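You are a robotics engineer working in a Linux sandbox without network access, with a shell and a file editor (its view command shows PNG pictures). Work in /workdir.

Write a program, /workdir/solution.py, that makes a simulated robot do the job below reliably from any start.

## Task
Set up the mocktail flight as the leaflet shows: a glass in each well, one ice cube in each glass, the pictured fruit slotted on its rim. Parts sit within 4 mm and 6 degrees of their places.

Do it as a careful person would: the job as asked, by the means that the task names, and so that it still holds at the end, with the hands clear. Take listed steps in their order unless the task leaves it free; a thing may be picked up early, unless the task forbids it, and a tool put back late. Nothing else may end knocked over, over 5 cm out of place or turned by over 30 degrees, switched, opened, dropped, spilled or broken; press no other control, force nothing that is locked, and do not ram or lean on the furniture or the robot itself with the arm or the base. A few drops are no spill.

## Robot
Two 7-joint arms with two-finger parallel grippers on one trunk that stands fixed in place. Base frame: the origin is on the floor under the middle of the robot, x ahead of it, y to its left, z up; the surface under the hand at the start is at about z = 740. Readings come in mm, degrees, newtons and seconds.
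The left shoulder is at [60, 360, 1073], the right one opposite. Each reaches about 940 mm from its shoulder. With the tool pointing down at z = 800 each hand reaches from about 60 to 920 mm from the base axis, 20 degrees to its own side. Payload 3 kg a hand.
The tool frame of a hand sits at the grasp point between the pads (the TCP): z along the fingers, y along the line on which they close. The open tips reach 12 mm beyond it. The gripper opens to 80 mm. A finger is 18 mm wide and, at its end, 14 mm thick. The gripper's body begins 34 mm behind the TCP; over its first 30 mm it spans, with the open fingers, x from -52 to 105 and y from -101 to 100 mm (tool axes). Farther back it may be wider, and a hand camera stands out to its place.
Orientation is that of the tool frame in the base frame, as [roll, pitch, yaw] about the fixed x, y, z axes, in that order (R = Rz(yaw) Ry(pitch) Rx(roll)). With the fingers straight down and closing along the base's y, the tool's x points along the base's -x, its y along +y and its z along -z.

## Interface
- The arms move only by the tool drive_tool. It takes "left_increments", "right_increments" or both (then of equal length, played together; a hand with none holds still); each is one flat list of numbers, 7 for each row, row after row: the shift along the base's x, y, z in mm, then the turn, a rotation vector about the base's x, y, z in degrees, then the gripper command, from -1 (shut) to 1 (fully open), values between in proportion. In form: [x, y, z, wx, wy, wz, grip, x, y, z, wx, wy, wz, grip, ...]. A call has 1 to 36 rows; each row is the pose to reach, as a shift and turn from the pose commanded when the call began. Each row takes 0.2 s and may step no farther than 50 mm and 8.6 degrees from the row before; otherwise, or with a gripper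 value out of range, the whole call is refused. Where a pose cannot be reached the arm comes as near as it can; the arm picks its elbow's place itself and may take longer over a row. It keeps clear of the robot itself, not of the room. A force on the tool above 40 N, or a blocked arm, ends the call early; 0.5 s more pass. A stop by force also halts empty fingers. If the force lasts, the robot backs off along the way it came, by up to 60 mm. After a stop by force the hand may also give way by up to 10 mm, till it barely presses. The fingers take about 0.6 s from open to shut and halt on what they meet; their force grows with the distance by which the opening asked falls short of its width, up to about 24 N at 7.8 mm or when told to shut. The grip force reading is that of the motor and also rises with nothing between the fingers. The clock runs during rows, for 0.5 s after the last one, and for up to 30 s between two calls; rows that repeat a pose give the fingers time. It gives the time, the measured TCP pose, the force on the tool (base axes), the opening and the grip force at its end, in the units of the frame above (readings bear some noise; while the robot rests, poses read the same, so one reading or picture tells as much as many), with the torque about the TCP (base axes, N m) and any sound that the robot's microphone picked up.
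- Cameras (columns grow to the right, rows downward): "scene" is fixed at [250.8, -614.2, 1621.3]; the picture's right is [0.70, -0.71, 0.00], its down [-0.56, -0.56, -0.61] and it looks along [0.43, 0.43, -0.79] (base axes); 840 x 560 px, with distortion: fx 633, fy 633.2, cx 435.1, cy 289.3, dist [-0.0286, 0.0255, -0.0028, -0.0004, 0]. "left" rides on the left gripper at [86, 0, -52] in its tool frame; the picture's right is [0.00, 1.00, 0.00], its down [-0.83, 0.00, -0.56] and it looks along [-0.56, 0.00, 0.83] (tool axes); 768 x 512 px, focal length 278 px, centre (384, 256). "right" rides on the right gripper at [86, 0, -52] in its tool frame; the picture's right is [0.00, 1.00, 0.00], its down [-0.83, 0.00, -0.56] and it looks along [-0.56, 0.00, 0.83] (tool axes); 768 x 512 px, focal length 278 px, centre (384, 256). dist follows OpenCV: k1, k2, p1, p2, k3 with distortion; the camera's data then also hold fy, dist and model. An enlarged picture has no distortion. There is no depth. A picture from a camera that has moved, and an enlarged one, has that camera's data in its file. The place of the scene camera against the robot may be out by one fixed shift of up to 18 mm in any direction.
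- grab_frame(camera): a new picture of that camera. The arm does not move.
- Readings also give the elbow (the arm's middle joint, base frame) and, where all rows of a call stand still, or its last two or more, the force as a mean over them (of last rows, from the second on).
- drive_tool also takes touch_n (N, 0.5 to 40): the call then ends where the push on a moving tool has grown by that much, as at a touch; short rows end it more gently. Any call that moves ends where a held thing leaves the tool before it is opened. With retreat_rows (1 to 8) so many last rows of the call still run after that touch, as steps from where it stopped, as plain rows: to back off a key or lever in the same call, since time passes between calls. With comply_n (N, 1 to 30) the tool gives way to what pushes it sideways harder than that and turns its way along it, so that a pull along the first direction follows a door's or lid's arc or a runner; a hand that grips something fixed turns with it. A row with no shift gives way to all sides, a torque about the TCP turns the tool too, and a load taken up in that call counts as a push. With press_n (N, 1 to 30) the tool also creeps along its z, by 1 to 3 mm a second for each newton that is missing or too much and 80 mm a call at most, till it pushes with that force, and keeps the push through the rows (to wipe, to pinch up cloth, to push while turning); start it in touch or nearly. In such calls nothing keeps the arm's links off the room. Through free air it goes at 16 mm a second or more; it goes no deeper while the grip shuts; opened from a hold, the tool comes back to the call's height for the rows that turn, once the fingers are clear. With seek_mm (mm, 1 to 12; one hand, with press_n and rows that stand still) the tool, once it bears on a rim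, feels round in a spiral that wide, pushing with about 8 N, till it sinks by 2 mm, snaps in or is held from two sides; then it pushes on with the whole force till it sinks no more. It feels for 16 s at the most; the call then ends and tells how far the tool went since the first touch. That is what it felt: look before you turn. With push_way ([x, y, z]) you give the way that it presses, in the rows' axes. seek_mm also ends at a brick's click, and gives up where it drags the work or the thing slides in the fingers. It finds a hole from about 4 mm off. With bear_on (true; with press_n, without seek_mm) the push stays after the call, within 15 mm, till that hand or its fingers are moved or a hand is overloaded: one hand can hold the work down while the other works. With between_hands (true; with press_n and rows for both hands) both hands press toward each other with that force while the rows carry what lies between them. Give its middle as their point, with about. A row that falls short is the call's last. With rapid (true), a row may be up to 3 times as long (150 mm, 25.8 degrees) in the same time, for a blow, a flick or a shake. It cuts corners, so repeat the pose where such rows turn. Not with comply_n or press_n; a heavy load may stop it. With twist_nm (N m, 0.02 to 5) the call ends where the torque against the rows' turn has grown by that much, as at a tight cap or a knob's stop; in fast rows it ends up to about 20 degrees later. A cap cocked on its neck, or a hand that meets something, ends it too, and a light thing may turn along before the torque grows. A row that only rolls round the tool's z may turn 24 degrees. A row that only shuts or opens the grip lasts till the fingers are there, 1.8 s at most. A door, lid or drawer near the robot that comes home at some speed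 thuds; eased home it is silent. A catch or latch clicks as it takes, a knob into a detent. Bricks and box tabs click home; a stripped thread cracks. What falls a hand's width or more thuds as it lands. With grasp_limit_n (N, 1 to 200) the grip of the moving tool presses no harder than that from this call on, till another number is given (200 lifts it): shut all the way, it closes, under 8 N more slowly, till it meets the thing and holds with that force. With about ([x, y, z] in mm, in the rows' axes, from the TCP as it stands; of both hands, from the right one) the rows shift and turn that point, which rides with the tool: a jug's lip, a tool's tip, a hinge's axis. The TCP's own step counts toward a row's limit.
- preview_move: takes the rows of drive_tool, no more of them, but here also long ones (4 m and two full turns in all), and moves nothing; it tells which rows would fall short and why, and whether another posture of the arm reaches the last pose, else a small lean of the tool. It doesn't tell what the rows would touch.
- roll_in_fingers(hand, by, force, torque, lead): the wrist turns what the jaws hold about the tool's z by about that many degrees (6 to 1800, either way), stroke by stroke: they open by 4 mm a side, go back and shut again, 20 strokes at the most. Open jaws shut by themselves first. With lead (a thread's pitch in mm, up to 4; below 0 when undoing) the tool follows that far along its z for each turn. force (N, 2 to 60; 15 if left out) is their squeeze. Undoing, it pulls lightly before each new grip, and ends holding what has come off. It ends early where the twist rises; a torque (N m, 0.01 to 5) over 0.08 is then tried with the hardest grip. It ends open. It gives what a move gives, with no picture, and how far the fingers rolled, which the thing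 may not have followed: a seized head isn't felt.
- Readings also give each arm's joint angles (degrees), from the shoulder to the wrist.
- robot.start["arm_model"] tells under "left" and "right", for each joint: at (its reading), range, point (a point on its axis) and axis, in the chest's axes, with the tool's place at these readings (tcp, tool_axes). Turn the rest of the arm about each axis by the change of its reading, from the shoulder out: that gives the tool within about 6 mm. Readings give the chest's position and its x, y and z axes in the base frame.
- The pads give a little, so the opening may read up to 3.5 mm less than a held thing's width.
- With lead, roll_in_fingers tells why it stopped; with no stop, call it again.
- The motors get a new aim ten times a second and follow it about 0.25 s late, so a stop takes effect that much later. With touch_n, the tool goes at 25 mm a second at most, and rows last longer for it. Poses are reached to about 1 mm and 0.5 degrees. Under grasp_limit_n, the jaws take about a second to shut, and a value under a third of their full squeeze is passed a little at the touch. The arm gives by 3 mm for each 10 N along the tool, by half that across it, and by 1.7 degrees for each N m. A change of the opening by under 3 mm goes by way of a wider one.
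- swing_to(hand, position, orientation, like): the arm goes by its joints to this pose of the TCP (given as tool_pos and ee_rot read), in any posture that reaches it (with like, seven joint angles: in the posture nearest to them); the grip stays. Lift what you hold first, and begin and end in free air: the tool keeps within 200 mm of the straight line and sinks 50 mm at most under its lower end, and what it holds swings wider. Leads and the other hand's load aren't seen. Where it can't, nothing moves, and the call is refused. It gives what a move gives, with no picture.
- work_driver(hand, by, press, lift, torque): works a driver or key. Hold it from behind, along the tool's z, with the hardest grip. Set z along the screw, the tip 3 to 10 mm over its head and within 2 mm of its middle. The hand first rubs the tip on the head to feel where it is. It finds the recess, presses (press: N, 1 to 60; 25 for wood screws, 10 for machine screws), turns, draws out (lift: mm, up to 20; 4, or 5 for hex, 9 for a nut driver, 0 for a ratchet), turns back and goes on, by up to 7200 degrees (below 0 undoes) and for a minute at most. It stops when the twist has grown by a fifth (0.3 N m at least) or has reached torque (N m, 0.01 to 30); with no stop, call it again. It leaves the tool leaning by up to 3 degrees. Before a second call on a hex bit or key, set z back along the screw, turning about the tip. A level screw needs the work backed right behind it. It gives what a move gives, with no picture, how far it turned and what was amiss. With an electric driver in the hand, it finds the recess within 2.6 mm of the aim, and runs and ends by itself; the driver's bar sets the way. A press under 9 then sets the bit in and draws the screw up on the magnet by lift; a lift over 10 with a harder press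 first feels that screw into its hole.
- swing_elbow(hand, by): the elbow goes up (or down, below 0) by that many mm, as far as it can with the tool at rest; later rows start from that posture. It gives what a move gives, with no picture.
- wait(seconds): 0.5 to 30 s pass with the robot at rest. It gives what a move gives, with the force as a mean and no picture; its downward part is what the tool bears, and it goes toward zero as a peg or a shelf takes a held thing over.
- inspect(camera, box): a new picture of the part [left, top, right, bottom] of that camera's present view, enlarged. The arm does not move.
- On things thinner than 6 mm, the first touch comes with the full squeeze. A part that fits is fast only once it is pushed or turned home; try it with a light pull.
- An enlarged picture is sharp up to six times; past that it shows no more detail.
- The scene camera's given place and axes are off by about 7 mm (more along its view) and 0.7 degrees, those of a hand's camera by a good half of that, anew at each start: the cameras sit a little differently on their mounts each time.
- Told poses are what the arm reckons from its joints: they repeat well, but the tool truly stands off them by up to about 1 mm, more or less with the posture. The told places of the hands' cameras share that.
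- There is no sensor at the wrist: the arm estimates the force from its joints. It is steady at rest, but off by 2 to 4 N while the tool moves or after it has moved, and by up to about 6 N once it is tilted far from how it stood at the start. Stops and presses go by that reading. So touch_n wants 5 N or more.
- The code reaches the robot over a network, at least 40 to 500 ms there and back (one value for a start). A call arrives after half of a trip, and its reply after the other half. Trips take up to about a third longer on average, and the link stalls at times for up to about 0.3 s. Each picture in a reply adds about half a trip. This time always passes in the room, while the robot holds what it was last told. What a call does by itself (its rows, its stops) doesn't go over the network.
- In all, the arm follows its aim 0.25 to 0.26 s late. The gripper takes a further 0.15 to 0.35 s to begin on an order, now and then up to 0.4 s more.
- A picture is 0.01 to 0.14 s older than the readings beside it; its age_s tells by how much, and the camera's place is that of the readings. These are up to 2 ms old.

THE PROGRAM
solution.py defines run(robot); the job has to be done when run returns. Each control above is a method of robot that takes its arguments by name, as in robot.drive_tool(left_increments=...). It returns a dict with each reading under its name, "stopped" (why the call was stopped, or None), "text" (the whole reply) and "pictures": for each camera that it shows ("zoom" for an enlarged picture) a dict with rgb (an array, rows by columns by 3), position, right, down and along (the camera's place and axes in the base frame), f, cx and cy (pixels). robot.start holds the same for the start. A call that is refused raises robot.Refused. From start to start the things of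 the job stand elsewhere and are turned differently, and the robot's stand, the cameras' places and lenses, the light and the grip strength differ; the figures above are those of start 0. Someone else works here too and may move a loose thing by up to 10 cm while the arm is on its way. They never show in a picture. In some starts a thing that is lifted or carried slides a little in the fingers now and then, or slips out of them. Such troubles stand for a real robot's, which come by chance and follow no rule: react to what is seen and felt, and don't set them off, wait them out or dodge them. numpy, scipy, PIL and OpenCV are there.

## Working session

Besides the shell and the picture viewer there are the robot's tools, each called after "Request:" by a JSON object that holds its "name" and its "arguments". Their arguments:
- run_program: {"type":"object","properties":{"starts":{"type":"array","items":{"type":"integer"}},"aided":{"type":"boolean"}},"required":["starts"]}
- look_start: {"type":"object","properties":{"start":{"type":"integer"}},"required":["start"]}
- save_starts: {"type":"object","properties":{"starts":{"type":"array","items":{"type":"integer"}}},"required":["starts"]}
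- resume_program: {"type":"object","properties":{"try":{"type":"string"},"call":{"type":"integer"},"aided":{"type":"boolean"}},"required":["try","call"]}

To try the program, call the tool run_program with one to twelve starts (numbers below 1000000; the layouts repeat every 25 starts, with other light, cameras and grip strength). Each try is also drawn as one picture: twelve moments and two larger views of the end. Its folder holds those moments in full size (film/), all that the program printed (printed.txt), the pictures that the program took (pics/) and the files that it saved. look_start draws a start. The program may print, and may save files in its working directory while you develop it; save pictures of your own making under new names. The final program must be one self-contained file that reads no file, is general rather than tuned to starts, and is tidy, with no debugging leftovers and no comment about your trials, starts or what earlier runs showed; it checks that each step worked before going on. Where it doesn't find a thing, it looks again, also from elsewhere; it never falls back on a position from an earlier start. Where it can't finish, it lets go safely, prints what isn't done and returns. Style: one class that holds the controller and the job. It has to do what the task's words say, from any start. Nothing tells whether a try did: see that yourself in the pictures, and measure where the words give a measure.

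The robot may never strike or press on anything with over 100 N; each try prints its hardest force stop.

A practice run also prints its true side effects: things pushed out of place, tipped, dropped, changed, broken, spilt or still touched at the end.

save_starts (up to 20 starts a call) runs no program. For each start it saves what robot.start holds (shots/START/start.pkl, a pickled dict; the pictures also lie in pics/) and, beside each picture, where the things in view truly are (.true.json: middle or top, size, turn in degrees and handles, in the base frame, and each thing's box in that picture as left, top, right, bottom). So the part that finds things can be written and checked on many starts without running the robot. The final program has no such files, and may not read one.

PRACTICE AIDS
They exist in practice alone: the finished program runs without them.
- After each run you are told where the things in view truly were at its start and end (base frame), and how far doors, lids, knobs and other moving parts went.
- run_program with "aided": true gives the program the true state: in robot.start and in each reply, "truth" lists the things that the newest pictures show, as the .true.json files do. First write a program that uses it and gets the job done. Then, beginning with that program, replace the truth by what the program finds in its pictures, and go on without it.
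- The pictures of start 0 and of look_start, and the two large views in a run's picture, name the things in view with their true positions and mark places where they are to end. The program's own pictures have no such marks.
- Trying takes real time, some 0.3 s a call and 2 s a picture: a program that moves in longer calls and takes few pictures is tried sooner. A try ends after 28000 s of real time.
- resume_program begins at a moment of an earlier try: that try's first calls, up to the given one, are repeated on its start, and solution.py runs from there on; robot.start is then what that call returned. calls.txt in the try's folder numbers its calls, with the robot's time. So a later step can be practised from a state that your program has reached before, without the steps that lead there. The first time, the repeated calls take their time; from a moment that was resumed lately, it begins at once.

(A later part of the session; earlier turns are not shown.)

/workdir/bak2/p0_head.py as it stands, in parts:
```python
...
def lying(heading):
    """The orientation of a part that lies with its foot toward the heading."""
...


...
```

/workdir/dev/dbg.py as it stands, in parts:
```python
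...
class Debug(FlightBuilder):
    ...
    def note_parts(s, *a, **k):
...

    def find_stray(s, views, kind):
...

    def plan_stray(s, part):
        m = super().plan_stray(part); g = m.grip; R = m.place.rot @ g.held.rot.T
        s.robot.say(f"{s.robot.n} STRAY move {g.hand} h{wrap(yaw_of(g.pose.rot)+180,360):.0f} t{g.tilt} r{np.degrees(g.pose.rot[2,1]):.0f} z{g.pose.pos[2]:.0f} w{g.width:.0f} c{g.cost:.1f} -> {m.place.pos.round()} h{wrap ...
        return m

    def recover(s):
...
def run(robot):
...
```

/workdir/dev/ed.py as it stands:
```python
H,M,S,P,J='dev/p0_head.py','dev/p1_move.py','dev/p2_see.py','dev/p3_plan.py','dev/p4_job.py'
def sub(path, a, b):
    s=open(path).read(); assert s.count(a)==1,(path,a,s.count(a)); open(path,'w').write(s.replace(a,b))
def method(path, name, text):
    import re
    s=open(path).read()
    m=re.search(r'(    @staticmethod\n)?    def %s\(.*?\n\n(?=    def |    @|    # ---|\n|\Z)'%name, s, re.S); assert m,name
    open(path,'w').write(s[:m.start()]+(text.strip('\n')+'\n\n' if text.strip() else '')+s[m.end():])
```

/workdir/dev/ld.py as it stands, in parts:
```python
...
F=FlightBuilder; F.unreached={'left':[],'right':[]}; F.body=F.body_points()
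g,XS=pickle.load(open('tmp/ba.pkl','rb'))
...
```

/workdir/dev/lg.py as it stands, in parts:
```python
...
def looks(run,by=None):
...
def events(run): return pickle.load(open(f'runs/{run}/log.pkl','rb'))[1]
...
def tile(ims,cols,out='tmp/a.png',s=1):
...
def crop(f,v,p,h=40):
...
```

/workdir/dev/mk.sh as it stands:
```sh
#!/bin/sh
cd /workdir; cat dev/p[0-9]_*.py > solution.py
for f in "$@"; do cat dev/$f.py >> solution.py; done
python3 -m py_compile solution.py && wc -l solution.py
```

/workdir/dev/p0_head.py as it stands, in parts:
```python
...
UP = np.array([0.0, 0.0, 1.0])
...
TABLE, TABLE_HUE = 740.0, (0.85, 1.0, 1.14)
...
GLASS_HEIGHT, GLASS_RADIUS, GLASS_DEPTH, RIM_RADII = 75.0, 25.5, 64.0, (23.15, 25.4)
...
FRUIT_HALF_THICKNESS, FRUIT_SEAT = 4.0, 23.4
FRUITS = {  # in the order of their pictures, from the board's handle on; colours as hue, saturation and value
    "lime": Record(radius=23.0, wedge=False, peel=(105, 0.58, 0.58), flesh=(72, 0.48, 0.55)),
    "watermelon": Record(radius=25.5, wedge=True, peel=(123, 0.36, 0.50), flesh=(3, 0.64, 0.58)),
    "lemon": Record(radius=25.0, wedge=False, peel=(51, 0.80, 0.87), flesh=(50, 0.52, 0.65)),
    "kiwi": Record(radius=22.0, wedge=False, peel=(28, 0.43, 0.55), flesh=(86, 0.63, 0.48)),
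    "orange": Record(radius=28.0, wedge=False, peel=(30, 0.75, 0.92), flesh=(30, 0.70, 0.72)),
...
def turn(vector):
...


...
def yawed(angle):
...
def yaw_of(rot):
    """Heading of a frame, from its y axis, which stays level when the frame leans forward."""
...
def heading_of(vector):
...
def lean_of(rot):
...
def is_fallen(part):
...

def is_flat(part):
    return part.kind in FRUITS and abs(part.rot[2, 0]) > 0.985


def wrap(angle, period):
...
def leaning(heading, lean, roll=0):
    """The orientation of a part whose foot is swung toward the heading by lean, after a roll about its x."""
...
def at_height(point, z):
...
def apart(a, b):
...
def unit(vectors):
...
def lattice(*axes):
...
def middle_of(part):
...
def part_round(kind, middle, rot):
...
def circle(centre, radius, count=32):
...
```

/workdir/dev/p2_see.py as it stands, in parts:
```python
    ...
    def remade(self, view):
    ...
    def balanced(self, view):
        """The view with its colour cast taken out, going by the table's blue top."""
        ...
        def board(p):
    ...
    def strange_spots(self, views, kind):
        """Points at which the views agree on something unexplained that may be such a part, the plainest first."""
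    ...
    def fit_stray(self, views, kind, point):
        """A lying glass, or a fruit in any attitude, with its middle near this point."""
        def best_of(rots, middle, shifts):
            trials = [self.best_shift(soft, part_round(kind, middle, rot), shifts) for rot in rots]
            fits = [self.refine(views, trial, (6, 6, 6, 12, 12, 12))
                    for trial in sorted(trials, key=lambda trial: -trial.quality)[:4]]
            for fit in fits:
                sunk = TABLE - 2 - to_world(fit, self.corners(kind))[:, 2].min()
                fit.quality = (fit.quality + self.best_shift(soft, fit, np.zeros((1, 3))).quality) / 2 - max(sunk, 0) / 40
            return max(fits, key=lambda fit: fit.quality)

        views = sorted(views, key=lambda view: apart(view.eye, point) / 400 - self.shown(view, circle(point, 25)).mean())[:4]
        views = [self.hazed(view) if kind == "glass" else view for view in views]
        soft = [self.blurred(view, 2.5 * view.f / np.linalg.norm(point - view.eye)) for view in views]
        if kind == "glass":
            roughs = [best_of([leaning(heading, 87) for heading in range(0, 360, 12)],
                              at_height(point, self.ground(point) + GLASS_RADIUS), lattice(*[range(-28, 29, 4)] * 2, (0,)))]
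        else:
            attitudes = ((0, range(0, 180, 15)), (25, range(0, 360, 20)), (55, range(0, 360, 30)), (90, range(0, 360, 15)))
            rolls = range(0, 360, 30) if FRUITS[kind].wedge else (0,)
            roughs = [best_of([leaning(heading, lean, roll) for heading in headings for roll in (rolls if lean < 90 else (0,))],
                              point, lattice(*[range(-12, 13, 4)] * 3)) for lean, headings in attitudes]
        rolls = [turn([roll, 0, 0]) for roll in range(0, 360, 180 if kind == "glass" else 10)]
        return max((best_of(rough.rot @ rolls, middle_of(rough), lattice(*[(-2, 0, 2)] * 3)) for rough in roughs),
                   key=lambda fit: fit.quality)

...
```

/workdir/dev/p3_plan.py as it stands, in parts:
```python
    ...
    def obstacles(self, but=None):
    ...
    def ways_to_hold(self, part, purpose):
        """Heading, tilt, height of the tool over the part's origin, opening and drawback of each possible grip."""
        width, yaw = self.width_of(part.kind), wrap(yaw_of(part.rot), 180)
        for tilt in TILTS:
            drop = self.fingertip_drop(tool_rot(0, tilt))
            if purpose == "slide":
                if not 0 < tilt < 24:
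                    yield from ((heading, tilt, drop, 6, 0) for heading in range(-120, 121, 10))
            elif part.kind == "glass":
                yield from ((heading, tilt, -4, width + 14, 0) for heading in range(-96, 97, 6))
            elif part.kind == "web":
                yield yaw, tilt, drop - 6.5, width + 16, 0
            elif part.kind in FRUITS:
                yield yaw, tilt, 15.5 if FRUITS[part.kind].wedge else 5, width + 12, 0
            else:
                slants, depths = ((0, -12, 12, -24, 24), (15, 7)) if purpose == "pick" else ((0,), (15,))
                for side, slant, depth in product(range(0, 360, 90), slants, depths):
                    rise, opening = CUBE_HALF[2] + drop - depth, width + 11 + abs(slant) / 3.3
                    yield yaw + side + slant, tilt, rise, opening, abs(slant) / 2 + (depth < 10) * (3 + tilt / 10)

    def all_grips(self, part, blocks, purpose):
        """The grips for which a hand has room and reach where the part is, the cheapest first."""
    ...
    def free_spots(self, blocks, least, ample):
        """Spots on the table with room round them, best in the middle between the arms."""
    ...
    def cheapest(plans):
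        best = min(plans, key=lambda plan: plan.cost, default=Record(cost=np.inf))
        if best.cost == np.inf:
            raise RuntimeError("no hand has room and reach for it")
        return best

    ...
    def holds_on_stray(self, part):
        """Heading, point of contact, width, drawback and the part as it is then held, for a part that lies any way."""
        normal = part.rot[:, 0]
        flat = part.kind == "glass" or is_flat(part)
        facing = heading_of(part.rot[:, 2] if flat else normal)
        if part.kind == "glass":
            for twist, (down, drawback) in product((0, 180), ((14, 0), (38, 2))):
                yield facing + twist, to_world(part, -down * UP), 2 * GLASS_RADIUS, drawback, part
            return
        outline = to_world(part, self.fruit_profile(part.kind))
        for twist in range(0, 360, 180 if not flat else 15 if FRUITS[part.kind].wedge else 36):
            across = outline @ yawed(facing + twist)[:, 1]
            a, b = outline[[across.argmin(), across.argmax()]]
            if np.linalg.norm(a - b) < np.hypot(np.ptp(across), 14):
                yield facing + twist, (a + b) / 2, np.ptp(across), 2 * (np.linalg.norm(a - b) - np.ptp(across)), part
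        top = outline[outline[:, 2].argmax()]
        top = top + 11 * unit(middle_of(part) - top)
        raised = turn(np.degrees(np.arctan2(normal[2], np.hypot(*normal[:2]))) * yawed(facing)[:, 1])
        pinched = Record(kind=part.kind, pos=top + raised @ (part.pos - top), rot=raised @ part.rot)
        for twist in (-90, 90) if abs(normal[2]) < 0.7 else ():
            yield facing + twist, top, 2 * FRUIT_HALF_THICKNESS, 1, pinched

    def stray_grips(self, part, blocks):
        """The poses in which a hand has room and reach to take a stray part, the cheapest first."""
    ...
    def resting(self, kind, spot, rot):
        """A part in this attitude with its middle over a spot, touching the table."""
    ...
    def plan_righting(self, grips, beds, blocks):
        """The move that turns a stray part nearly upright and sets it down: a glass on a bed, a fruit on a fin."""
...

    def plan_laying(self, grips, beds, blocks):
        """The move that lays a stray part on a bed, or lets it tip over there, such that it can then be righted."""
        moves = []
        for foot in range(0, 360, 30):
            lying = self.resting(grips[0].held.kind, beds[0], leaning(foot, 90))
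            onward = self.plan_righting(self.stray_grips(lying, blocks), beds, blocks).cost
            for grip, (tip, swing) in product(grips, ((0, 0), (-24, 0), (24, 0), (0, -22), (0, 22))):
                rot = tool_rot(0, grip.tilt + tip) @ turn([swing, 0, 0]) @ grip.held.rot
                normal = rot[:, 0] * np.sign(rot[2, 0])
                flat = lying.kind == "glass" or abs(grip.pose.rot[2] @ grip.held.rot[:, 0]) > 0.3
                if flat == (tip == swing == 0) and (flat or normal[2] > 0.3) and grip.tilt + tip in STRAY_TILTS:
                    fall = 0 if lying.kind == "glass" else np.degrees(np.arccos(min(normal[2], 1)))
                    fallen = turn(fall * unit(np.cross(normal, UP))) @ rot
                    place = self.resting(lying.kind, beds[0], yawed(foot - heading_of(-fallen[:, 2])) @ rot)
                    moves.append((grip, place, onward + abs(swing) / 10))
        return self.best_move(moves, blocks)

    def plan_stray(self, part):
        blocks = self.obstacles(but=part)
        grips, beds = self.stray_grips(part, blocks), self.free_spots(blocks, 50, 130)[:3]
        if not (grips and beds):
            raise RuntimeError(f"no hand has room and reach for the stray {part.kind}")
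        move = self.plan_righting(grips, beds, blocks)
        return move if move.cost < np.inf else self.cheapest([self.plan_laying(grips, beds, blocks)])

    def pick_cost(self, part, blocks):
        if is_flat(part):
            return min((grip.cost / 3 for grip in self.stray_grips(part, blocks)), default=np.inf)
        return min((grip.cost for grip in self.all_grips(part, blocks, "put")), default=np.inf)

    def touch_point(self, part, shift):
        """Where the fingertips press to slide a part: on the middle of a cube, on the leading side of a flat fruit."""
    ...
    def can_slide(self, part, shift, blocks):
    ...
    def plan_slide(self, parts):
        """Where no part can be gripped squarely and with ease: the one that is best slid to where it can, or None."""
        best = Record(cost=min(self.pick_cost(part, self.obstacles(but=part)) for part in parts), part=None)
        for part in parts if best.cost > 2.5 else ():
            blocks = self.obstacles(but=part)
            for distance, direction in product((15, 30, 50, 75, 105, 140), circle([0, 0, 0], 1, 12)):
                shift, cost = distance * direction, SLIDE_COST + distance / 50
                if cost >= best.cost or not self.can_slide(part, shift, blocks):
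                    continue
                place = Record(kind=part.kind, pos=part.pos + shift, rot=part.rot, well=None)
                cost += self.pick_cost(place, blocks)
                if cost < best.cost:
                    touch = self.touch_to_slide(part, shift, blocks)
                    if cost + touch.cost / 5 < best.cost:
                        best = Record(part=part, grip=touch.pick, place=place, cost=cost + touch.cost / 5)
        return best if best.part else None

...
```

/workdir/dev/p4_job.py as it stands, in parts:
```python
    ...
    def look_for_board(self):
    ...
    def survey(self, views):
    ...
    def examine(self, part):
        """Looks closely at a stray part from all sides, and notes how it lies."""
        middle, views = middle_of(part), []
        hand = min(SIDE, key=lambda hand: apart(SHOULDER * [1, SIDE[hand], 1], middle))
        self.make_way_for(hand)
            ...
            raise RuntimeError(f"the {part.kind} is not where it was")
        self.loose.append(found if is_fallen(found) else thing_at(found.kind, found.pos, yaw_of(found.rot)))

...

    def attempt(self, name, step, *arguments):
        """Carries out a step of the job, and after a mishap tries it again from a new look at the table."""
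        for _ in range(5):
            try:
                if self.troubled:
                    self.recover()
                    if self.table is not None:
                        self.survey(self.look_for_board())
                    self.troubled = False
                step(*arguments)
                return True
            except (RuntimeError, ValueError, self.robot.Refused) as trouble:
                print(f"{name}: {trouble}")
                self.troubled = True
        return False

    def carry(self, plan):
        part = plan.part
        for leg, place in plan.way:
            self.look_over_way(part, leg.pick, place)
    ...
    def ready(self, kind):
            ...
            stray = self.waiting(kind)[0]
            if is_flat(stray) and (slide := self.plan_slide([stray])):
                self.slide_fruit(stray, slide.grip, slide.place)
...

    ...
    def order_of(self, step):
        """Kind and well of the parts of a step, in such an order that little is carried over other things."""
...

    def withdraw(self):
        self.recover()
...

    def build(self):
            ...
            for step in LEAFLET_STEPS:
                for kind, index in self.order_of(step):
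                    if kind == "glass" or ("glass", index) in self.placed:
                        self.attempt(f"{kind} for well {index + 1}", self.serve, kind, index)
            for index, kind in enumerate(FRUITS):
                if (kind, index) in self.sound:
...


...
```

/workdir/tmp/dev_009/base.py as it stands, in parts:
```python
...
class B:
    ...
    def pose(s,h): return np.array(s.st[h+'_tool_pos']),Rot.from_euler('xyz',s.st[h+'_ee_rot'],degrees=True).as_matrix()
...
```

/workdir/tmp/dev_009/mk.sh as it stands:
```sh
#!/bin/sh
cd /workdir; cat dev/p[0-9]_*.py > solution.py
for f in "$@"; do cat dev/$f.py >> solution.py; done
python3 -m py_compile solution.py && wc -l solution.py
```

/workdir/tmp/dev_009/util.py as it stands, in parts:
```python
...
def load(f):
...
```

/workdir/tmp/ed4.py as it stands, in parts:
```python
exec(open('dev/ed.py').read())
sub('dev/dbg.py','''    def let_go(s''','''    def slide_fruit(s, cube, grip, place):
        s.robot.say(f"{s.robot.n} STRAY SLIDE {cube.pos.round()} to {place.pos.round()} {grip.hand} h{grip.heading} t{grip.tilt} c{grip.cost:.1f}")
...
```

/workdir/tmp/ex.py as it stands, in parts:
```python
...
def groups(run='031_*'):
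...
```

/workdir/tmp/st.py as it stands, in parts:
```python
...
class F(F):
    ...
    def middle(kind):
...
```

```bash
cd /workdir; for r in 16 8 3; do echo == $r; grep -h "STRAY examine\|STRAY move\|STRAY SLIDE\|DROP\|SWING\|^\*\*" runs/032_start$r/dbg.txt | grep -v "dropped" | sed 's/ERR.*tilt/tilt/; s/STRAY //; s/  */ /g; s/no hand has room and reach/NOROOM/' | awk '{k=$2 $3; if ($2=="examine" && k==last && c>=1) {c++; next}; if($1!="**"){ if(k==last)c++; else c=0; last=k}; if($1=="**" && $0==l0) next; if($1=="**") l0=$0; print}' | cut -c1-120; done
```

```text
== 16
84 DROP glass at [764. 47. 860.] 32
192 DROP glass at [659. 355. 861.] 32
199 SWING left [ 680. 460. 1010.] q[ -67. 20. 60. 119. -34. 36. -148.]
260 examine glass 4 q0.77 [653.2 8.2 766.4] lean89 foot19 nz1.00 tilt90 yaw-71.0
260 move right h-161 t-30 r0 z774 w51 c2.6 -> [657. 61. 818.] h12 t48 lean11 cost3.4
281 SWING right [ 680. -460. 1010.] q[ -9. 10. 0. 120. -6. 32. -166.]
310 DROP watermelon at [739. 20. 853.] 14
347 examine watermelon 4 q0.98 [695.5 2.8 743.7] lean90 foot16 nz1.00 tilt90 yaw-74.0
347 move left h61 t0 r0 z753 w54 c2.8 -> [648. 63. 744.] h-15 t0 lean90 cost7.5
370 examine watermelon 4 q0.97 [649. 60.3 744.1] lean90 foot-60 nz1.00 tilt90 yaw-150.0
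370 move left h120 t-24 r0 z756 w51 c3.2 -> [ 634. -105. 789.] h-0 t48 lean18 cost4.6
394 examine watermelon 4 q0.96 [ 634.3 -104.5 785.3] lean0 foot-116 nz-0.00 tilt0 yaw90.0
422 DROP lime at [703. 58. 842.] 0
459 examine lime 4 q0.90 [703.1 58.9 762.3] lean0 foot28 nz0.01 tilt0 yaw-86.0
487 DROP lemon at [ 616. -147. 862.] 14
524 examine lemon 4 q0.78 [ 586.4 -156.9 776.7] lean78 foot78 nz0.35 tilt72 yaw34.0
** lemon 3: NOROOM for the stray lemon
559 examine lemon 4 q0.92 [ 587.1 -156.7 777.1] lean72 foot77 nz0.26 tilt72 yaw34.0
574 SWING right [ 680. -460. 1010.] q[ 104. -29. -108. 118. -47. 42. -140.]
597 examine lemon 4 q0.71 [ 587.4 -157.2 777.7] lean92 foot87 nz0.38 tilt72 yaw34.0
597 move right h-92 t18 r0 z795 w8 c4.5 -> [653. 58. 765.] h-31 t18 lean91 cost11.2
** lemon 3: the fingers missed the lemon
639 examine lemon 4 q0.85 [ 588.4 -163.4 777.7] lean120 foot87 nz-0.00 tilt90 yaw94.0
** lemon 3: NOROOM for the stray lemon
643 SWING right [ 680. -460. 1010.] q[ 112. -22. -118. 118. -36. 38. -147.]
** kiwi 4: NOROOM for the stray kiwi
796 DROP orange at [ 803. -209. 844.] 14
833 examine orange 4 q0.77 [ 589.6 -167.3 775.9] lean100 foot-90 nz0.04 tilt90 yaw-80.0
** orange 5: NOROOM for the stray orange
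848 SWING right [ 680. -460. 1010.] q[ 102. -33. -105. 117. -52. 45. -137.]
871 examine orange 4 q0.78 [ 589.3 -167.1 776.5] lean123 foot-93 nz0.04 tilt90 yaw-80.0
875 SWING right [ 680. -460. 1010.] q[ 49. 20. -59. 120. 24. 34. -187.]
909 examine orange 4 q0.76 [ 589.7 -166.8 775.3] lean97 foot-90 nz0.05 tilt90 yaw-80.0
924 SWING right [ 680. -460. 1010.] q[ 105. -29. -109. 118. -47. 42. -140.]
947 examine orange 4 q0.77 [ 588.4 -165.3 774.6] lean84 foot87 nz0.00 tilt90 yaw-80.0
951 SWING right [ 680. -460. 1010.] q[ 48. 20. -59. 120. 23. 34. -186.]
984 DROP pineapple at [ 814. -214. 869.] 0
1021 examine pineapple 4 q0.74 [ 589. -163.7 771.6] lean133 foot89 nz0.03
1021 move right h-92 t0 r0 z790 w8 c4.5 -> [652. 60. 766.] h13 t-0 lean129 cost10.8
1045 examine pineapple 4 q0.74 [644.5 84.8 744.5] lean89 foot-165 nz1.00
1045 move left h15 t-12 r0 z755 w51 c2.0 -> [ 671. -105. 790.] h2 t48 lean29 cost4.8
1069 examine pineapple 4 q0.81 [ 669.3 -103.8 787.7] lean47 foot-88 nz0.00
1069 move right h-88 t24 r0 z811 w8 c1.6 -> [ 671. -275. 788.] h-90 t-24 lean1 cost2.7
** pineapple 6: the right hand did not get there (out of reach)
1123 examine pineapple 4 q0.88 [ 813.8 -214.1 767.4] lean0 foot-108 nz-0.00
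** missing [('lemon', 2), ('kiwi', 3), ('orange', 4)]
== 8
81 DROP glass at [639. -62. 860.] 32
169 DROP glass at [716. 341. 861.] 32
176 SWING left [ 680. 460. 1010.] q[ -80. 41. 80. 116. -60. 51. -133.]
251 DROP watermelon at [ 767. -100. 870.] 14
288 examine watermelon 4 q0.91 [761.5 -41.9 743.5] lean90 foot-70 nz1.00 tilt90 yaw20.0
288 SLIDE [760. -39. 744.] to [710. -39. 744.] right h10 t34 c0.1
305 examine watermelon 4 q0.97 [711.5 -41.4 743.7] lean89 foot-70 nz1.00 tilt90 yaw19.0
305 move left h65 t0 r0 z753 w54 c2.9 -> [636. 3. 745.] h15 t-0 lean89 cost7.4
330 examine watermelon 4 q0.81 [634.5 -1.9 742.3] lean94 foot-121 nz1.00 tilt90 yaw-30.0
330 move right h14 t0 r0 z753 w54 c3.2 -> [636. 3. 746.] h15 t-0 lean94 cost7.7
353 examine watermelon 4 q0.96 [636. -0.3 743.4] lean90 foot-119 nz1.00 tilt90 yaw-30.0
353 move left h61 t-6 r0 z754 w51 c2.6 -> [ 624. -185. 790.] h-3 t48 lean36 cost6.4
378 examine watermelon 4 q0.94 [ 622.7 -184.9 784.6] lean0 foot-148 nz-0.00 tilt0 yaw-93.0
405 DROP lemon at [ 746. -232. 843.] 14
442 examine lemon 4 q0.97 [ 719.4 -242.3 743.4] lean89 foot-4 nz1.00 tilt90 yaw-94.0
442 move right h-4 t0 r0 z753 w50 c5.0 -> [632. -1. 744.] h30 t-0 lean89 cost10.5
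465 examine lemon 4 q0.98 [635. 0.7 744.1] lean90 foot30 nz1.00 tilt90 yaw-60.0
465 move right h30 t30 r0 z756 w50 c2.3 -> [ 588. -183. 790.] h-4 t-30 lean30 cost4.2
488 examine lemon 4 q0.95 [ 587.8 -183.6 784.3] lean0 foot-171 nz-0.01 tilt0 yaw-94.0
515 DROP lime at [ 763. -185. 844.] 14
552 examine lime 4 q0.96 [ 712.9 -198.7 743.8] lean88 foot-37 nz1.00 tilt90 yaw-127.0
552 move right h-1 t0 r0 z753 w46 c2.4 -> [635. 3. 745.] h-54 t0 lean88 cost7.8
575 examine lime 4 q0.87 [634.1 -1.1 742.4] lean93 foot-89 nz1.00 tilt90 yaw-178.0
575 move left h91 t0 r0 z753 w46 c3.1 -> [638. 0. 746.] h0 t0 lean93 cost7.7
600 examine lime 4 q0.89 [634.9 -0.3 742.8] lean95 foot-180 nz1.00 tilt90 yaw90.0
600 move right h0 t0 r0 z753 w46 c2.3 -> [638. 0. 746.] h0 t0 lean95 cost6.8
623 examine lime 4 q0.88 [635.4 -1. 742.5] lean94 foot-180 nz1.00 tilt90 yaw90.0
623 move right h36 t0 r0 z753 w46 c2.8 -> [638. -0. 745.] h36 t0 lean94 cost7.3
646 examine lime 4 q0.86 [636.1 0.8 742.5] lean95 foot-177 nz1.00 tilt90 yaw93.0
646 move right h3 t0 r0 z753 w46 c2.8 -> [638. -0. 746.] h-0 t0 lean95 cost7.3
** lime 1: it cannot be stood up
697 examine lime 4 q0.91 [635.2 0.3 743.3] lean93 foot-180 nz1.00 tilt90 yaw90.0
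697 move left h0 t-6 r0 z754 w46 c2.6 -> [ 606. -184. 790.] h-0 t48 lean39 cost8.1
721 examine lime 4 q0.95 [ 604.3 -184.7 784.5] lean14 foot-90 nz0.01 tilt0 yaw88.0
748 DROP orange at [ 604. -304. 861.] 14
785 examine orange 4 q0.89 [ 644.8 -322. 755.7] lean90 foot-133 nz1.00 tilt90 yaw-43.0
785 move right h-97 t-6 r0 z766 w56 c3.2 -> [633. 3. 744.] h-24 t-6 lean90 cost8.1
787 SWING right [ 583. -433. 935.] q[ 2. 22. -15. 108. -163. -33. -23.]
811 examine orange 4 q0.98 [635.4 0.5 743.9] lean89 foot-60 nz1.00 tilt90 yaw31.0
811 move left h120 t-24 r0 z756 w56 c4.0 -> [ 606. -184. 789.] h-4 t48 lean17 cost5.6
836 examine orange 4 q0.94 [ 605.5 -184.3 784.3] lean1 foot107 nz-0.00 tilt0 yaw-94.0
864 DROP kiwi at [ 616. -198. 845.] 14
902 examine kiwi 4 q0.96 [ 536.5 -269.6 749.6] lean84 foot-117 nz0.96 tilt84 yaw-28.0
** kiwi 4: NOROOM for the stray kiwi
906 SWING right [ 680. -460. 1010.] q[ 113. -20. -120. 119. -34. 37. -147.]
940 examine kiwi 4 q0.97 [ 536.5 -269.7 749. ] lean84 foot-117 nz0.96 tilt84 yaw-28.0
944 SWING right [ 680. -460. 1010.] q[ 37. 15. -47. 120. 14. 32. -180.]
978 examine kiwi 4 q0.95 [ 536.5 -269.8 749.3] lean83 foot-117 nz0.96 tilt84 yaw-28.0
982 SWING right [ 680. -460. 1010.] q[ 34. 14. -44. 120. 12. 32. -178.]
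1016 examine kiwi 4 q0.95 [ 536.3 -269.6 749.1] lean84 foot-117 nz0.96 tilt84 yaw-28.0
1020 SWING right [ 680. -460. 1010.] q[ 35. 14. -45. 120. 14. 32. -180.]
1052 DROP pineapple at [ 658. -175. 861.] 14
1090 examine pineapple 4 q0.96 [667.7 -45.8 757.3] lean68 foot89 nz-0.00
1090 move right h-91 t-30 r0 z781 w8 c5.1 -> [ 588. -183. 788.] h-94 t36 lean2 cost7.9
1113 examine pineapple 4 q0.94 [ 588.6 -183.5 784.7] lean0 foot-80 nz0.00
1115 SWING right [ 680. -460. 1010.] q[ 125. -15. -132. 120. -24. 34. -154.]
** missing [('kiwi', 3)]
== 3
112 DROP glass at [706. 208. 861.] 32
218 DROP glass at [712. 309. 861.] 32
277 examine glass 4 q0.64 [727.7 72.8 765.1] lean88 foot39 nz1.00 tilt90 yaw129.0
277 move left h39 t12 r0 z769 w51 c2.1 -> [631. 178. 766.] h60 t12 lean88 cost4.4
300 examine glass 4 q0.73 [649.3 209.9 765.7] lean90 foot60 nz0.98 tilt90 yaw150.0
300 move right h-120 t-30 r0 z771 w51 c1.2 -> [657. 213. 818.] h24 t48 lean12 cost2.2
** glass 1: none is to be seen
596 DROP watermelon at [669. 78. 853.] 14
655 examine watermelon 4 q0.82 [612.9 98. 742.6] lean90 foot33 nz1.00 tilt90 yaw123.0
655 move left h78 t0 r0 z753 w54 c3.2 -> [649. 213. 745.] h-15 t0 lean90 cost7.0
678 examine watermelon 4 q0.97 [649.1 210. 743.7] lean91 foot-61 nz1.00 tilt90 yaw30.0
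678 move left h119 t-6 r0 z754 w51 c3.0 -> [683. -5. 790.] h-0 t48 lean37 cost6.2
702 examine watermelon 4 q0.97 [680.7 -4.8 784.6] lean0 foot-134 nz-0.00 tilt0 yaw-90.0
731 DROP lemon at [677. -74. 856.] 14
790 examine lemon 4 q0.97 [606.4 -47.2 750.9] lean96 foot-65 nz0.96 tilt97 yaw-153.0
790 move right h2 t42 r0 z756 w50 c0.2 -> [649. 213. 750.] h6 t42 lean96 cost5.0
814 examine lemon 4 q0.98 [648.2 211. 744.2] lean90 foot-60 nz1.00 tilt90 yaw-150.0
814 move left h120 t-24 r0 z756 w50 c3.5 -> [666. -5. 789.] h-0 t48 lean18 cost4.4
838 examine lemon 4 q0.97 [665.7 -4.5 784.8] lean1 foot161 nz-0.01 tilt0 yaw90.0
867 DROP orange at [ 801. -131. 844.] 0
926 examine orange 4 q0.97 [ 800.8 -131.2 767.1] lean0 foot-95 nz-0.00 tilt0 yaw-85.0
954 DROP kiwi at [726. -44. 864.] 14
1014 examine kiwi 4 q0.93 [786.7 -32.7 743.6] lean91 foot124 nz1.00 tilt90 yaw34.0
** kiwi 4: NOROOM for the stray kiwi
1071 examine kiwi 4 q0.91 [786.8 -32.7 743.3] lean91 foot124 nz1.00 tilt90 yaw34.0
1241 DROP pineapple at [ 783. -104. 854.] 14
1300 examine pineapple 4 q0.88 [ 794.2 -141.8 745. ] lean84 foot156 nz0.99
** pineapple 6: NOROOM for it
1357 examine pineapple 4 q0.96 [ 794.7 -141.5 743.6] lean90 foot157 nz1.00
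** missing [('glass', 0), ('lime', 0), ('kiwi', 3), ('pineapple', 5)]
```

```bash
cd /workdir; cat > tmp/k.py <<'E'
exec(open('tmp/ex.py').read())
G=[]
for f,V,k,t in groups('032_*'):
    for v in V: del v.rgb
    G.append((vars(f),V,k,t))
pickle.dump(G,open('tmp/g32.pkl','wb'))
ims=[V[2].picture['rgb'] for s,V,k,t in G if (V[-1].run[-2:],V[-1].n) in (('t3',1014),('t3',1357),('t8',902),('16',559))]
tile(ims,2,s=.6)
E
python3 tmp/k.py; grep -A22 "^300 STRAY move" runs/032_start3/dbg.txt | grep -v "check_board" | cut -c1-150; grep "SURVEY\|note_strays" runs/032_start3/dbg.txt | cut -c1-140 | sed -n 3,14p
```

```text
300 STRAY move right h-120 t-30 r0 z771 w51 c1.2 -> [657. 213. 818.] h24 t48 lean12 cost2.2
  316 let go at [650.1 210.4 805.6] F[0.8, 0.2, 3.7] stop False w51.0 q[  62.   66.  -31.   78.  -40.   -3. -104.]
318 t700 PICK_UP glass [643. 207. 815.] left h-24 t29 rise-4 c0.0
  321 spot glass q0.96 s1.00 [642.1 208.  816.5] y-0.0 l0.0 moved[-0.8  1.2  1.5] ERR[0.1 0.  2. ] y-0 tilt0
  w51.2 q[   6.   35.   -4.  120.  -78.  -12. -119.]
  328 load_shown glass q1.00 s0.76 [845.7 241.2 848.4] y-17.9 l1.4 moved[ 0.4 -0.  -0.9] ERR[-0.2  0.1  0.9] y0 tilt0
  328 load_shown glass q0.95 s0.74 [845.9 241.  849. ] y-17.9 l0.3 moved[ 0.6 -0.3 -0.3] ERR[0.8 0.2 1.5] y0 tilt0
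  !329 left [844.8, 241.1, 839.9] w51.2 None ['heard: thud, thud, thud']
  333 let go at [845.2 241.3 824.9] F[1.7, 0.4, 4.1] stop False w51.2 q[ -19.   60.   32.   82.  -50.   20. -162.]
  337 inspect_place glass q0.95 s1.00 [844.3 241.7 828.7] y8.7 l0.0 moved[-0.7  0.9  1.1] ERR[-0.7  0.7  2.2] y-0 tilt0
  337 SITS glass 1 d[-0.7  0.9  1.1] a0.0 q0.95
  339 inspect_place glass q0.25 s1.00 [835.7 326.8 828.7] y8.7 l0.0 moved[ 3.9 -1.   1.2]
** glass 1: none is to be seen
139 SURVEY board[846. 107.] y-81 q0.98 glass3 cube6 fruit6 placed2 rack1 tray1 leaf1
139 STRAY note_strays glass 10
161 SURVEY board[846. 107.] y-81 q0.98 glass3 cube6 fruit6 placed2 rack1 tray1 leaf1
161 STRAY note_strays glass 20
245 SURVEY board[846. 107.] y-81 q0.94 glass0 cube6 fruit6 placed4 rack1 tray1 leaf1
245 STRAY note_strays glass 10 q0.63 [727.2  73.2 765.5] lean90 foot39 nz0.94 ERR[-1.8  1.2 -0.5] tilt90 yaw129.0
267 SURVEY board[846. 107.] y-81 q0.94 glass0 cube6 fruit6 placed4 rack1 tray1 leaf1
267 STRAY note_strays glass 20 q0.54 [727.8  73.6 767.1] lean94 foot38 nz1.00 ERR[-1.2  1.6  1.1] tilt90 yaw129.0
365 SURVEY board[846. 108.] y-81 q0.82 glass0 cube6 fruit6 placed5 rack1 tray1 leaf1
365 STRAY note_strays glass 10
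387 SURVEY board[846. 108.] y-81 q0.82 glass0 cube6 fruit6 placed5 rack1 tray1 leaf1
387 STRAY note_strays glass 20
```

View /workdir/tmp/a.png

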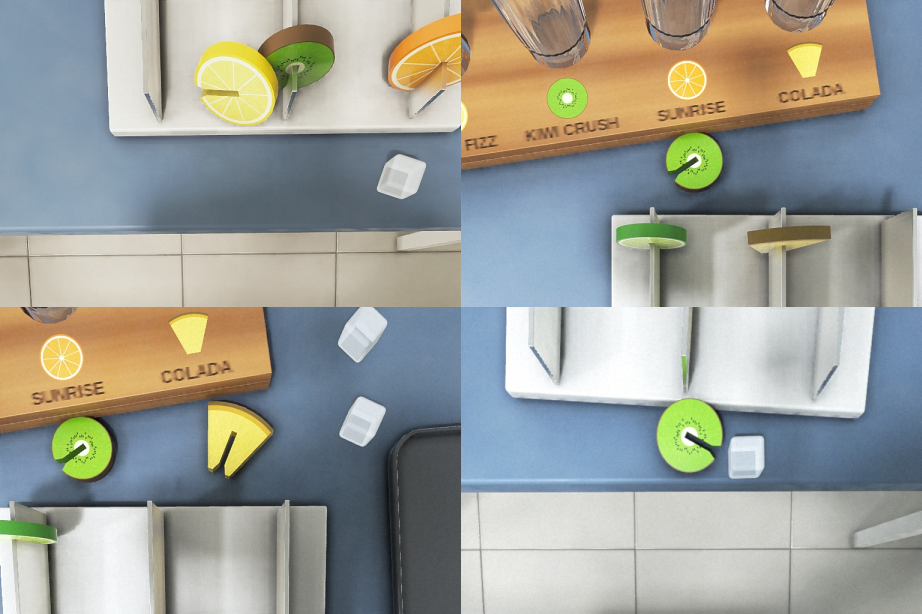

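```bash
cd /workdir; cat > tmp/k.py <<'E'
exec(open('dev/lg.py').read())
last=None; ims=[]
for f,v in looks('032_start3'):
    if 112<v.n<345:
        T=[(t['centre'],t['yaw']) for t in v.truth if 'glass' in t['name'] and t['tilt']>30]
        if T and T!=last: print(v.n,v.hand[0],T); last=T
for n,h,o,r in events('032_start3'):
    if 110<n<335 and 'heard' in r['text']: print(n,r['time_s'],[l for l in r['text'].split('\n') if 'heard' in l])
E
python3 tmp/k.py | cut -c1-110 | awk 'NR<14 || NR%4==0 || /heard/'
```

```text
114 l [([738.0, 280.0, 776.0], -113.0)]
198 l [([727.0, 262.0, 773.0], -114.0)]
220 l [([730.0, 256.0, 773.0], -88.0), ([679.0, 134.0, 766.0], -51.0)]
226 r [([730.0, 256.0, 773.0], -88.0), ([729.0, 72.0, 766.0], 129.0)]
294 l [([730.0, 256.0, 773.0], -88.0), ([650.0, 210.0, 766.0], 150.0)]
321 l [([730.0, 256.0, 773.0], -87.0)]
328 l [([450.0, 324.0, 40.0], 5.0)]
337 l [([654.0, -206.0, 26.0], -159.0)]
329 723.2 ['heard: thud, thud, thud']
```

```bash
cd /workdir; cat > tmp/k.py <<'E'
exec(open('dev/lg.py').read())
ims=[]
for f,v in looks('032_start3',[131,133,135,139,237,239,294,321]):
    T=[t for t in v.truth if 'glass' in t['name'] and t['tilt']>30 and t['centre'][2]>770]
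    print(v.n,[(t['centre'],t['tilt']) for t in T])
    ims.append(crop(f,v,[734,268,775],90))
tile(ims,4,s=1.4)
E
python3 tmp/k.py
```

```text
131 [([738.0, 280.0, 776.0], 63)]
133 [([738.0, 280.0, 776.0], 63)]
135 [([738.0, 280.0, 776.0], 63)]
139 [([738.0, 280.0, 776.0], 63)]
237 [([730.0, 256.0, 773.0], 68)]
239 [([730.0, 256.0, 773.0], 68)]
294 [([730.0, 256.0, 773.0], 68)]
321 [([730.0, 256.0, 773.0], 68)]
```

View /workdir/tmp/a.png

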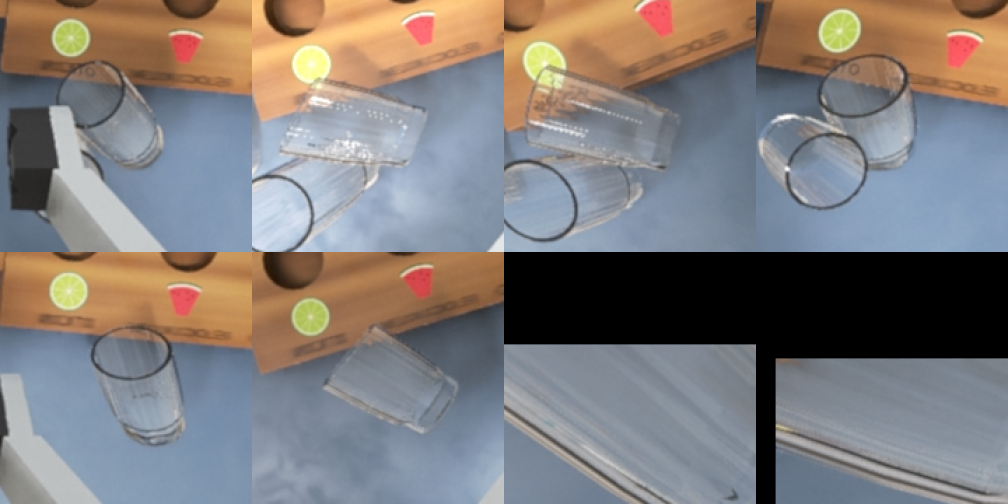

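```bash
cd /workdir; cat > tmp/ed5.py <<'E'
exec(open('dev/ed.py').read())
sub(S,'''            roughs = [best_of([leaning(heading, 87) for heading in range(0, 360, 12)],
                              at_height(point, self.ground(point) + GLASS_RADIUS), lattice(*[range(-28, 29, 4)] * 2, (0,)))]
''','''            grounds = [self.ground(spot) for spot in circle(point, 60, 12)]
            propped = [(65, TABLE + 9), (103, TABLE + 8)] if np.ptp(grounds) else []
            roughs = [best_of([leaning(heading, lean) for heading in range(0, 360, 12)],
                              at_height(point, ground + GLASS_RADIUS), lattice(*[range(-28, 29, 4)] * 2, (0,)))
                      for lean, ground in [(87, self.ground(point)), *propped]]
''')
E
python3 tmp/ed5.py; cat > tmp/k.py <<'E'
exec(open('dev/lg.py').read())
V=[]
for f,v in looks('032_start3',['look_round']):
    if v.n>270: break
    V.append(v)
    if v.n in (139,161,245,267):
        W=[f.balanced(u) for u in V[-10:]]; f.note_parts(W); t0=time.time()
        for k,s in enumerate(f.strange_spots(W,'glass')[:12]):
            r=f.fit_stray(W,'glass',s)
            if r.quality>.4 or apart(s,[735,268])<50: print(v.n,k,s,f'{r.quality:.2f}',middle_of(r),round(lean_of(r.rot)))
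        print(time.time()-t0)
E
cat > tmp/g.py <<'E'
exec(open('dev/lg.py').read())
def cases(sel):
    for s,V,k,t in pickle.load(open('tmp/g32.pkl','rb')):
        if (V[-1].run[-2:],V[-1].n) in sel:
            f=F.__new__(F); vars(f).update(s); V=[f.remade(v) for v in V]; r=f.find_stray(V,k); f.loose.append(r); yield f,r
E
cat > tmp/k2.py <<'E'
exec(open('tmp/g.py').read())
for f,r in cases((('t3',1014),('t3',1357),('t8',902))):
    b=f.obstacles(but=r); G=f.stray_grips(r,b)
    print(r.kind,r.pos,len(G),[(g.hand[0],round(wrap(yaw_of(g.pose.rot)+180,360)),g.tilt,round(g.cost,1)) for g in G[:8]],'beds',f.free_spots(b,50,130)[:5])
    for a in range(0,360,15):
        d=yawed(a)[:,0]; ok=[x for x in (15,30,50,75,105,140) if f.can_slide(r,x*d,b)]
        if ok: print('  ',a,ok[-1],len(f.all_grips(f.touch_point(r,d),b,'slide')))
E
export OMP_NUM_THREADS=1; python3 tmp/k.py > tmp/o1 & python3 tmp/k2.py; wait; cat tmp/o1
```

```text
kiwi [788.4 -35.2 743.6] 0 [] beds [array([650., 210., 740.]), array([680., 165., 740.]), array([650., 255., 740.]), array([710., 120., 740.]), array([650., 300., 740.])]
   105 140 0
   120 30 0
   135 15 0
   150 15 0
   165 15 0
   180 15 0
   195 15 0
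   210 15 0
   225 15 0
   240 30 0
   255 75 0
   270 140 0
pineapple [ 797.5 -142.8  743.7] 1 [('r', -158, 6, np.float64(7.7))] beds [array([650., 210., 740.]), array([680., 165., 740.]), array([650., 255., 740.]), array([710., 120., 740.]), array([650., 300., 740.])]
   90 15 19
   105 75 18
   120 30 18
   135 30 13
   150 15 10
   165 15 10
   180 15 11
   195 15 11
   210 15 13
   225 30 15
   240 30 16
   255 75 19
   270 30 14
   285 30 21
kiwi [ 537.9 -267.   749.9] 0 [] beds [array([635.,   0., 740.]), array([635.,  45., 740.]), array([620.,  90., 740.]), array([680.,   0., 740.]), array([665., -45., 740.])]
   90 140 107
139 0 [758. 282. 765.] 0.56 [736.3 280.5 777. ] 63
15.250761985778809
161 0 [756. 282. 765.] 0.61 [737.8 279.5 775.1] 66
14.40427565574646
245 0 [758. 264. 765.] 0.73 [729.4 257.4 774.9] 68
245 2 [746.  76. 765.] 0.62 [727.3  73.3 765.4] 90
16.777583599090576
267 0 [760. 260. 765.] 0.70 [729.1 257.4 774.4] 67
267 2 [740.  80. 765.] 0.57 [727.3  72.6 766.5] 91
14.586276531219482
```

```bash
cd /workdir; cat > tmp/ed6.py <<'E'
exec(open('dev/ed.py').read())
sub(H,'''def is_flat(part):
    return part.kind in FRUITS and abs(part.rot[2, 0]) > 0.985
''','''def is_flat(part, slope=10):
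    return part.kind in FRUITS and abs(part.rot[2, 0]) > np.cos(np.radians(slope))
''')
sub(P,'''                if not 0 < tilt < 24:
                    yield from ((heading, tilt, drop, 6, 0) for heading in range(-120, 121, 10))
''','''                if part.kind in FRUITS or not 0 < tilt < 24:
                    yield from ((heading, tilt, drop, 6, 0) for heading in range(-180, 180, 10))
''')
sub(P,"range(0, 360, 180 if not flat else 15 if FRUITS[part.kind].wedge else 36)","range(0, 360, 15 if FRUITS[part.kind].wedge else 18)")
sub(P,'''        flat = part.kind == "glass" or is_flat(part)
        facing = heading_of(part.rot[:, 2] if flat else normal)
''','''        facing = heading_of(part.rot[:, 2] if part.kind == "glass" or is_flat(part) else normal)
''')
sub(P,'''            if np.linalg.norm(a - b) < np.hypot(np.ptp(across), 14):
''','''            at_slot = abs(unit(a - b) @ part.rot[:, 2]) > 0.97 and not FRUITS[part.kind].wedge
            if np.linalg.norm(a - b) < np.hypot(np.ptp(across), 14) and not at_slot:
''')
sub(P,'''        top = outline[outline[:, 2].argmax()]
        top = top + 11 * unit(middle_of(part) - top)
        raised = turn(np.degrees(np.arctan2(normal[2], np.hypot(*normal[:2]))) * yawed(facing)[:, 1])
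        pinched = Record(kind=part.kind, pos=top + raised @ (part.pos - top), rot=raised @ part.rot)
        for twist in (-90, 90) if abs(normal[2]) < 0.7 else ():
            yield facing + twist, top, 2 * FRUIT_HALF_THICKNESS, 1, pinched
''','''        level = yawed(facing)[:, 1]
        raised = turn(np.degrees(np.arcsin(np.clip(normal[2], -1, 1))) * level)
        for twist, aside in product((-90, 90), (0, -1, 1)) if not is_flat(part, 45) else ():
            top = outline[(outline @ (UP + aside * level)).argmax()]
            top = top + 11 * unit(middle_of(part) - top)
            pinched = Record(kind=part.kind, pos=top + raised @ (part.pos - top), rot=raised @ part.rot)
            yield facing + twist, top, 2 * FRUIT_HALF_THICKNESS, 1 + abs(aside), pinched
''')
sub(P,'''        if is_flat(part):
            return min((grip.cost / 3 for grip in self.stray_grips(part, blocks)), default=np.inf)
''','''        """How hard a cube or a lying fruit is to take. The fruit has to be turned next, so it needs a choice of grips."""
        if part.kind in FRUITS:
            return min((grip.cost / 2 for grip in self.stray_grips(part, blocks)[3:]), default=np.inf)
''')
sub(P,'''            for distance, direction in product((15, 30, 50, 75, 105, 140), circle([0, 0, 0], 1, 12)):
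''','''            directions = circle([0, 0, 0], 1, 12 if part.kind == "cube" else 24) @ self.board.rot.T
            for distance, direction in product((15, 30, 50, 75, 105, 140, 190), directions):
''')
sub(P,"def plan_laying(self, grips, beds, blocks):","def plan_laying(self, grips, bed, blocks):")
sub(P,"self.resting(grips[0].held.kind, beds[0],","self.resting(grips[0].held.kind, bed,")
sub(P,"self.stray_grips(lying, blocks), beds, blocks)","self.stray_grips(lying, blocks), [bed], blocks)")
sub(P,"self.resting(lying.kind, beds[0],","self.resting(lying.kind, bed,")
method(P,'plan_stray','''
    def plan_stray(self, part):
        blocks = self.obstacles(but=part)
        grips, beds = self.stray_grips(part, blocks), self.free_spots(blocks, 50, 130)
        move = self.plan_righting(grips, beds[:3], blocks)
        for bed in beds[:12:4] if grips else ():
            if move.cost == np.inf:
                move = self.plan_laying(grips, bed, blocks)
        return self.cheapest([move])
''')
sub(J,"if is_flat(stray) and (slide","if is_flat(stray, 30) and (slide")
sub(J,'''        self.loose.append(found if is_fallen(found)''','''        middle = at_height(middle_of(found), self.ground(found.pos) + FRUIT_HALF_THICKNESS)
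        if is_flat(found) and middle_of(found)[2] < middle[2] + 2:
            found = part_round(found.kind, middle, leaning(heading_of(-found.rot[:, 2]), 90))
        self.loose.append(found if is_fallen(found)''')
method(J,'attempt','''
    def attempt(self, name, step, *arguments):
        """Carries out a step of the job. After a mishap it looks at the table anew and tries again, unless that keeps recurring."""
        troubles = []
        while len(troubles) < 6 and all(troubles.count(trouble) < 3 for trouble in troubles):
            try:
                if self.troubled:
                    self.recover()
                    if self.table is not None:
                        self.survey(self.look_for_board())
                    self.troubled = False
                step(*arguments)
                return True
            except (RuntimeError, ValueError, self.robot.Refused) as trouble:
                print(f"{name}: {trouble}")
                troubles.append(str(trouble))
                self.troubled = True
        return False
''')
sub(J,'''    def withdraw(self):''','''    def serve_all(self, parts):
        """Serves these parts in turn, and comes back to any that failed once another is out of its way."""
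        left_at = {}
        for kind, index in parts * 2:
            has_base = kind == "glass" or ("glass", index) in self.placed
            if has_base and (kind, index) not in self.sound and left_at.get((kind, index)) != len(self.sound):
                self.attempt(f"{kind} for well {index + 1}", self.serve, kind, index)
                left_at[kind, index] = len(self.sound)

    def withdraw(self):''')
sub(J,'''                for kind, index in self.order_of(step):
                    if kind == "glass" or ("glass", index) in self.placed:
                        self.attempt(f"{kind} for well {index + 1}", self.serve, kind, index)
''','''                self.serve_all(self.order_of(step))
''')
E
python3 tmp/ed6.py; sh dev/mk.sh; cat > tmp/k2.py <<'E'
exec(open('tmp/g.py').read())
def G(g): return (g.hand[0],round(wrap(yaw_of(g.pose.rot)+180,360)),g.tilt,round(g.width),round(g.cost,1))
for f,r in cases(eval(sys.argv[1])):
    t0=time.time(); s=is_flat(r,30) and f.plan_slide([r])
    print(r.kind,r.pos,s and (s.place.pos-r.pos,s.grip.heading,s.grip.tilt,round(s.cost,1)),round(time.time()-t0))
    if s: r.pos=s.place.pos
    try: m=f.plan_stray(r); print('  ',G(m.grip),m.place.pos,round(lean_of(m.place.rot)),round(m.cost,1),round(time.time()-t0))
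    except RuntimeError as e: print('  ',e)
E
export OMP_NUM_THREADS=1; python3 tmp/k2.py "(('t3',1014),('t3',1357))" > tmp/o1 & python3 tmp/k2.py "(('t8',902),('16',559),('16',639),('t8',288))"; wait; cat tmp/o1
```

```text
1980 solution.py
lemon [ 586.5 -159.5  778. ] False 0
   ('r', -108, 0, 8, np.float64(2.7)) [652.7  59.1 765.6] 73 9.4 16
lemon [ 588.3 -166.6  777.5] False 0
   ('r', -93, 6, 8, np.float64(5.5)) [652.6  58.5 764.7] 89 12.2 17
watermelon [760.5 -39.  743.6] (array([-74.8,   5. ,   0. ]), 10, 34, np.float64(3.9)) 84
   ('l', 110, -6, 51, np.float64(3.1)) [ 624.2 -185.1  790.3] 36 6.7 85
kiwi [ 537.9 -267.   749.9] None 1
   no hand has room and reach for it
kiwi [788.4 -35.2 743.6] None 19
   no hand has room and reach for it
pineapple [ 797.5 -142.8  743.7] (array([-17.7, -24.2,  -0. ]), -10, 6, np.float64(4.6)) 24
   ('r', -23, -6, 51, np.float64(5.3)) [720.2 -89.9 790.3] 35 7.9 25
```

```bash
cd /workdir; cat > tmp/ed7.py <<'E'
exec(open('dev/ed.py').read())
sub(P,'''            directions = circle([0, 0, 0], 1, 12 if part.kind == "cube" else 24) @ self.board.rot.T
''','''            directions = [*circle([0, 0, 0], 1, 12), self.board.rot[:, 0], -self.board.rot[:, 0]]
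''')
sub('dev/dbg.py','CAP = 7','CAP = 9')
E
python3 tmp/ed7.py; mkdir -p bak3; cp dev/p*.py bak3/; sh dev/mk.sh dbg
```

```text
2103 solution.py
```

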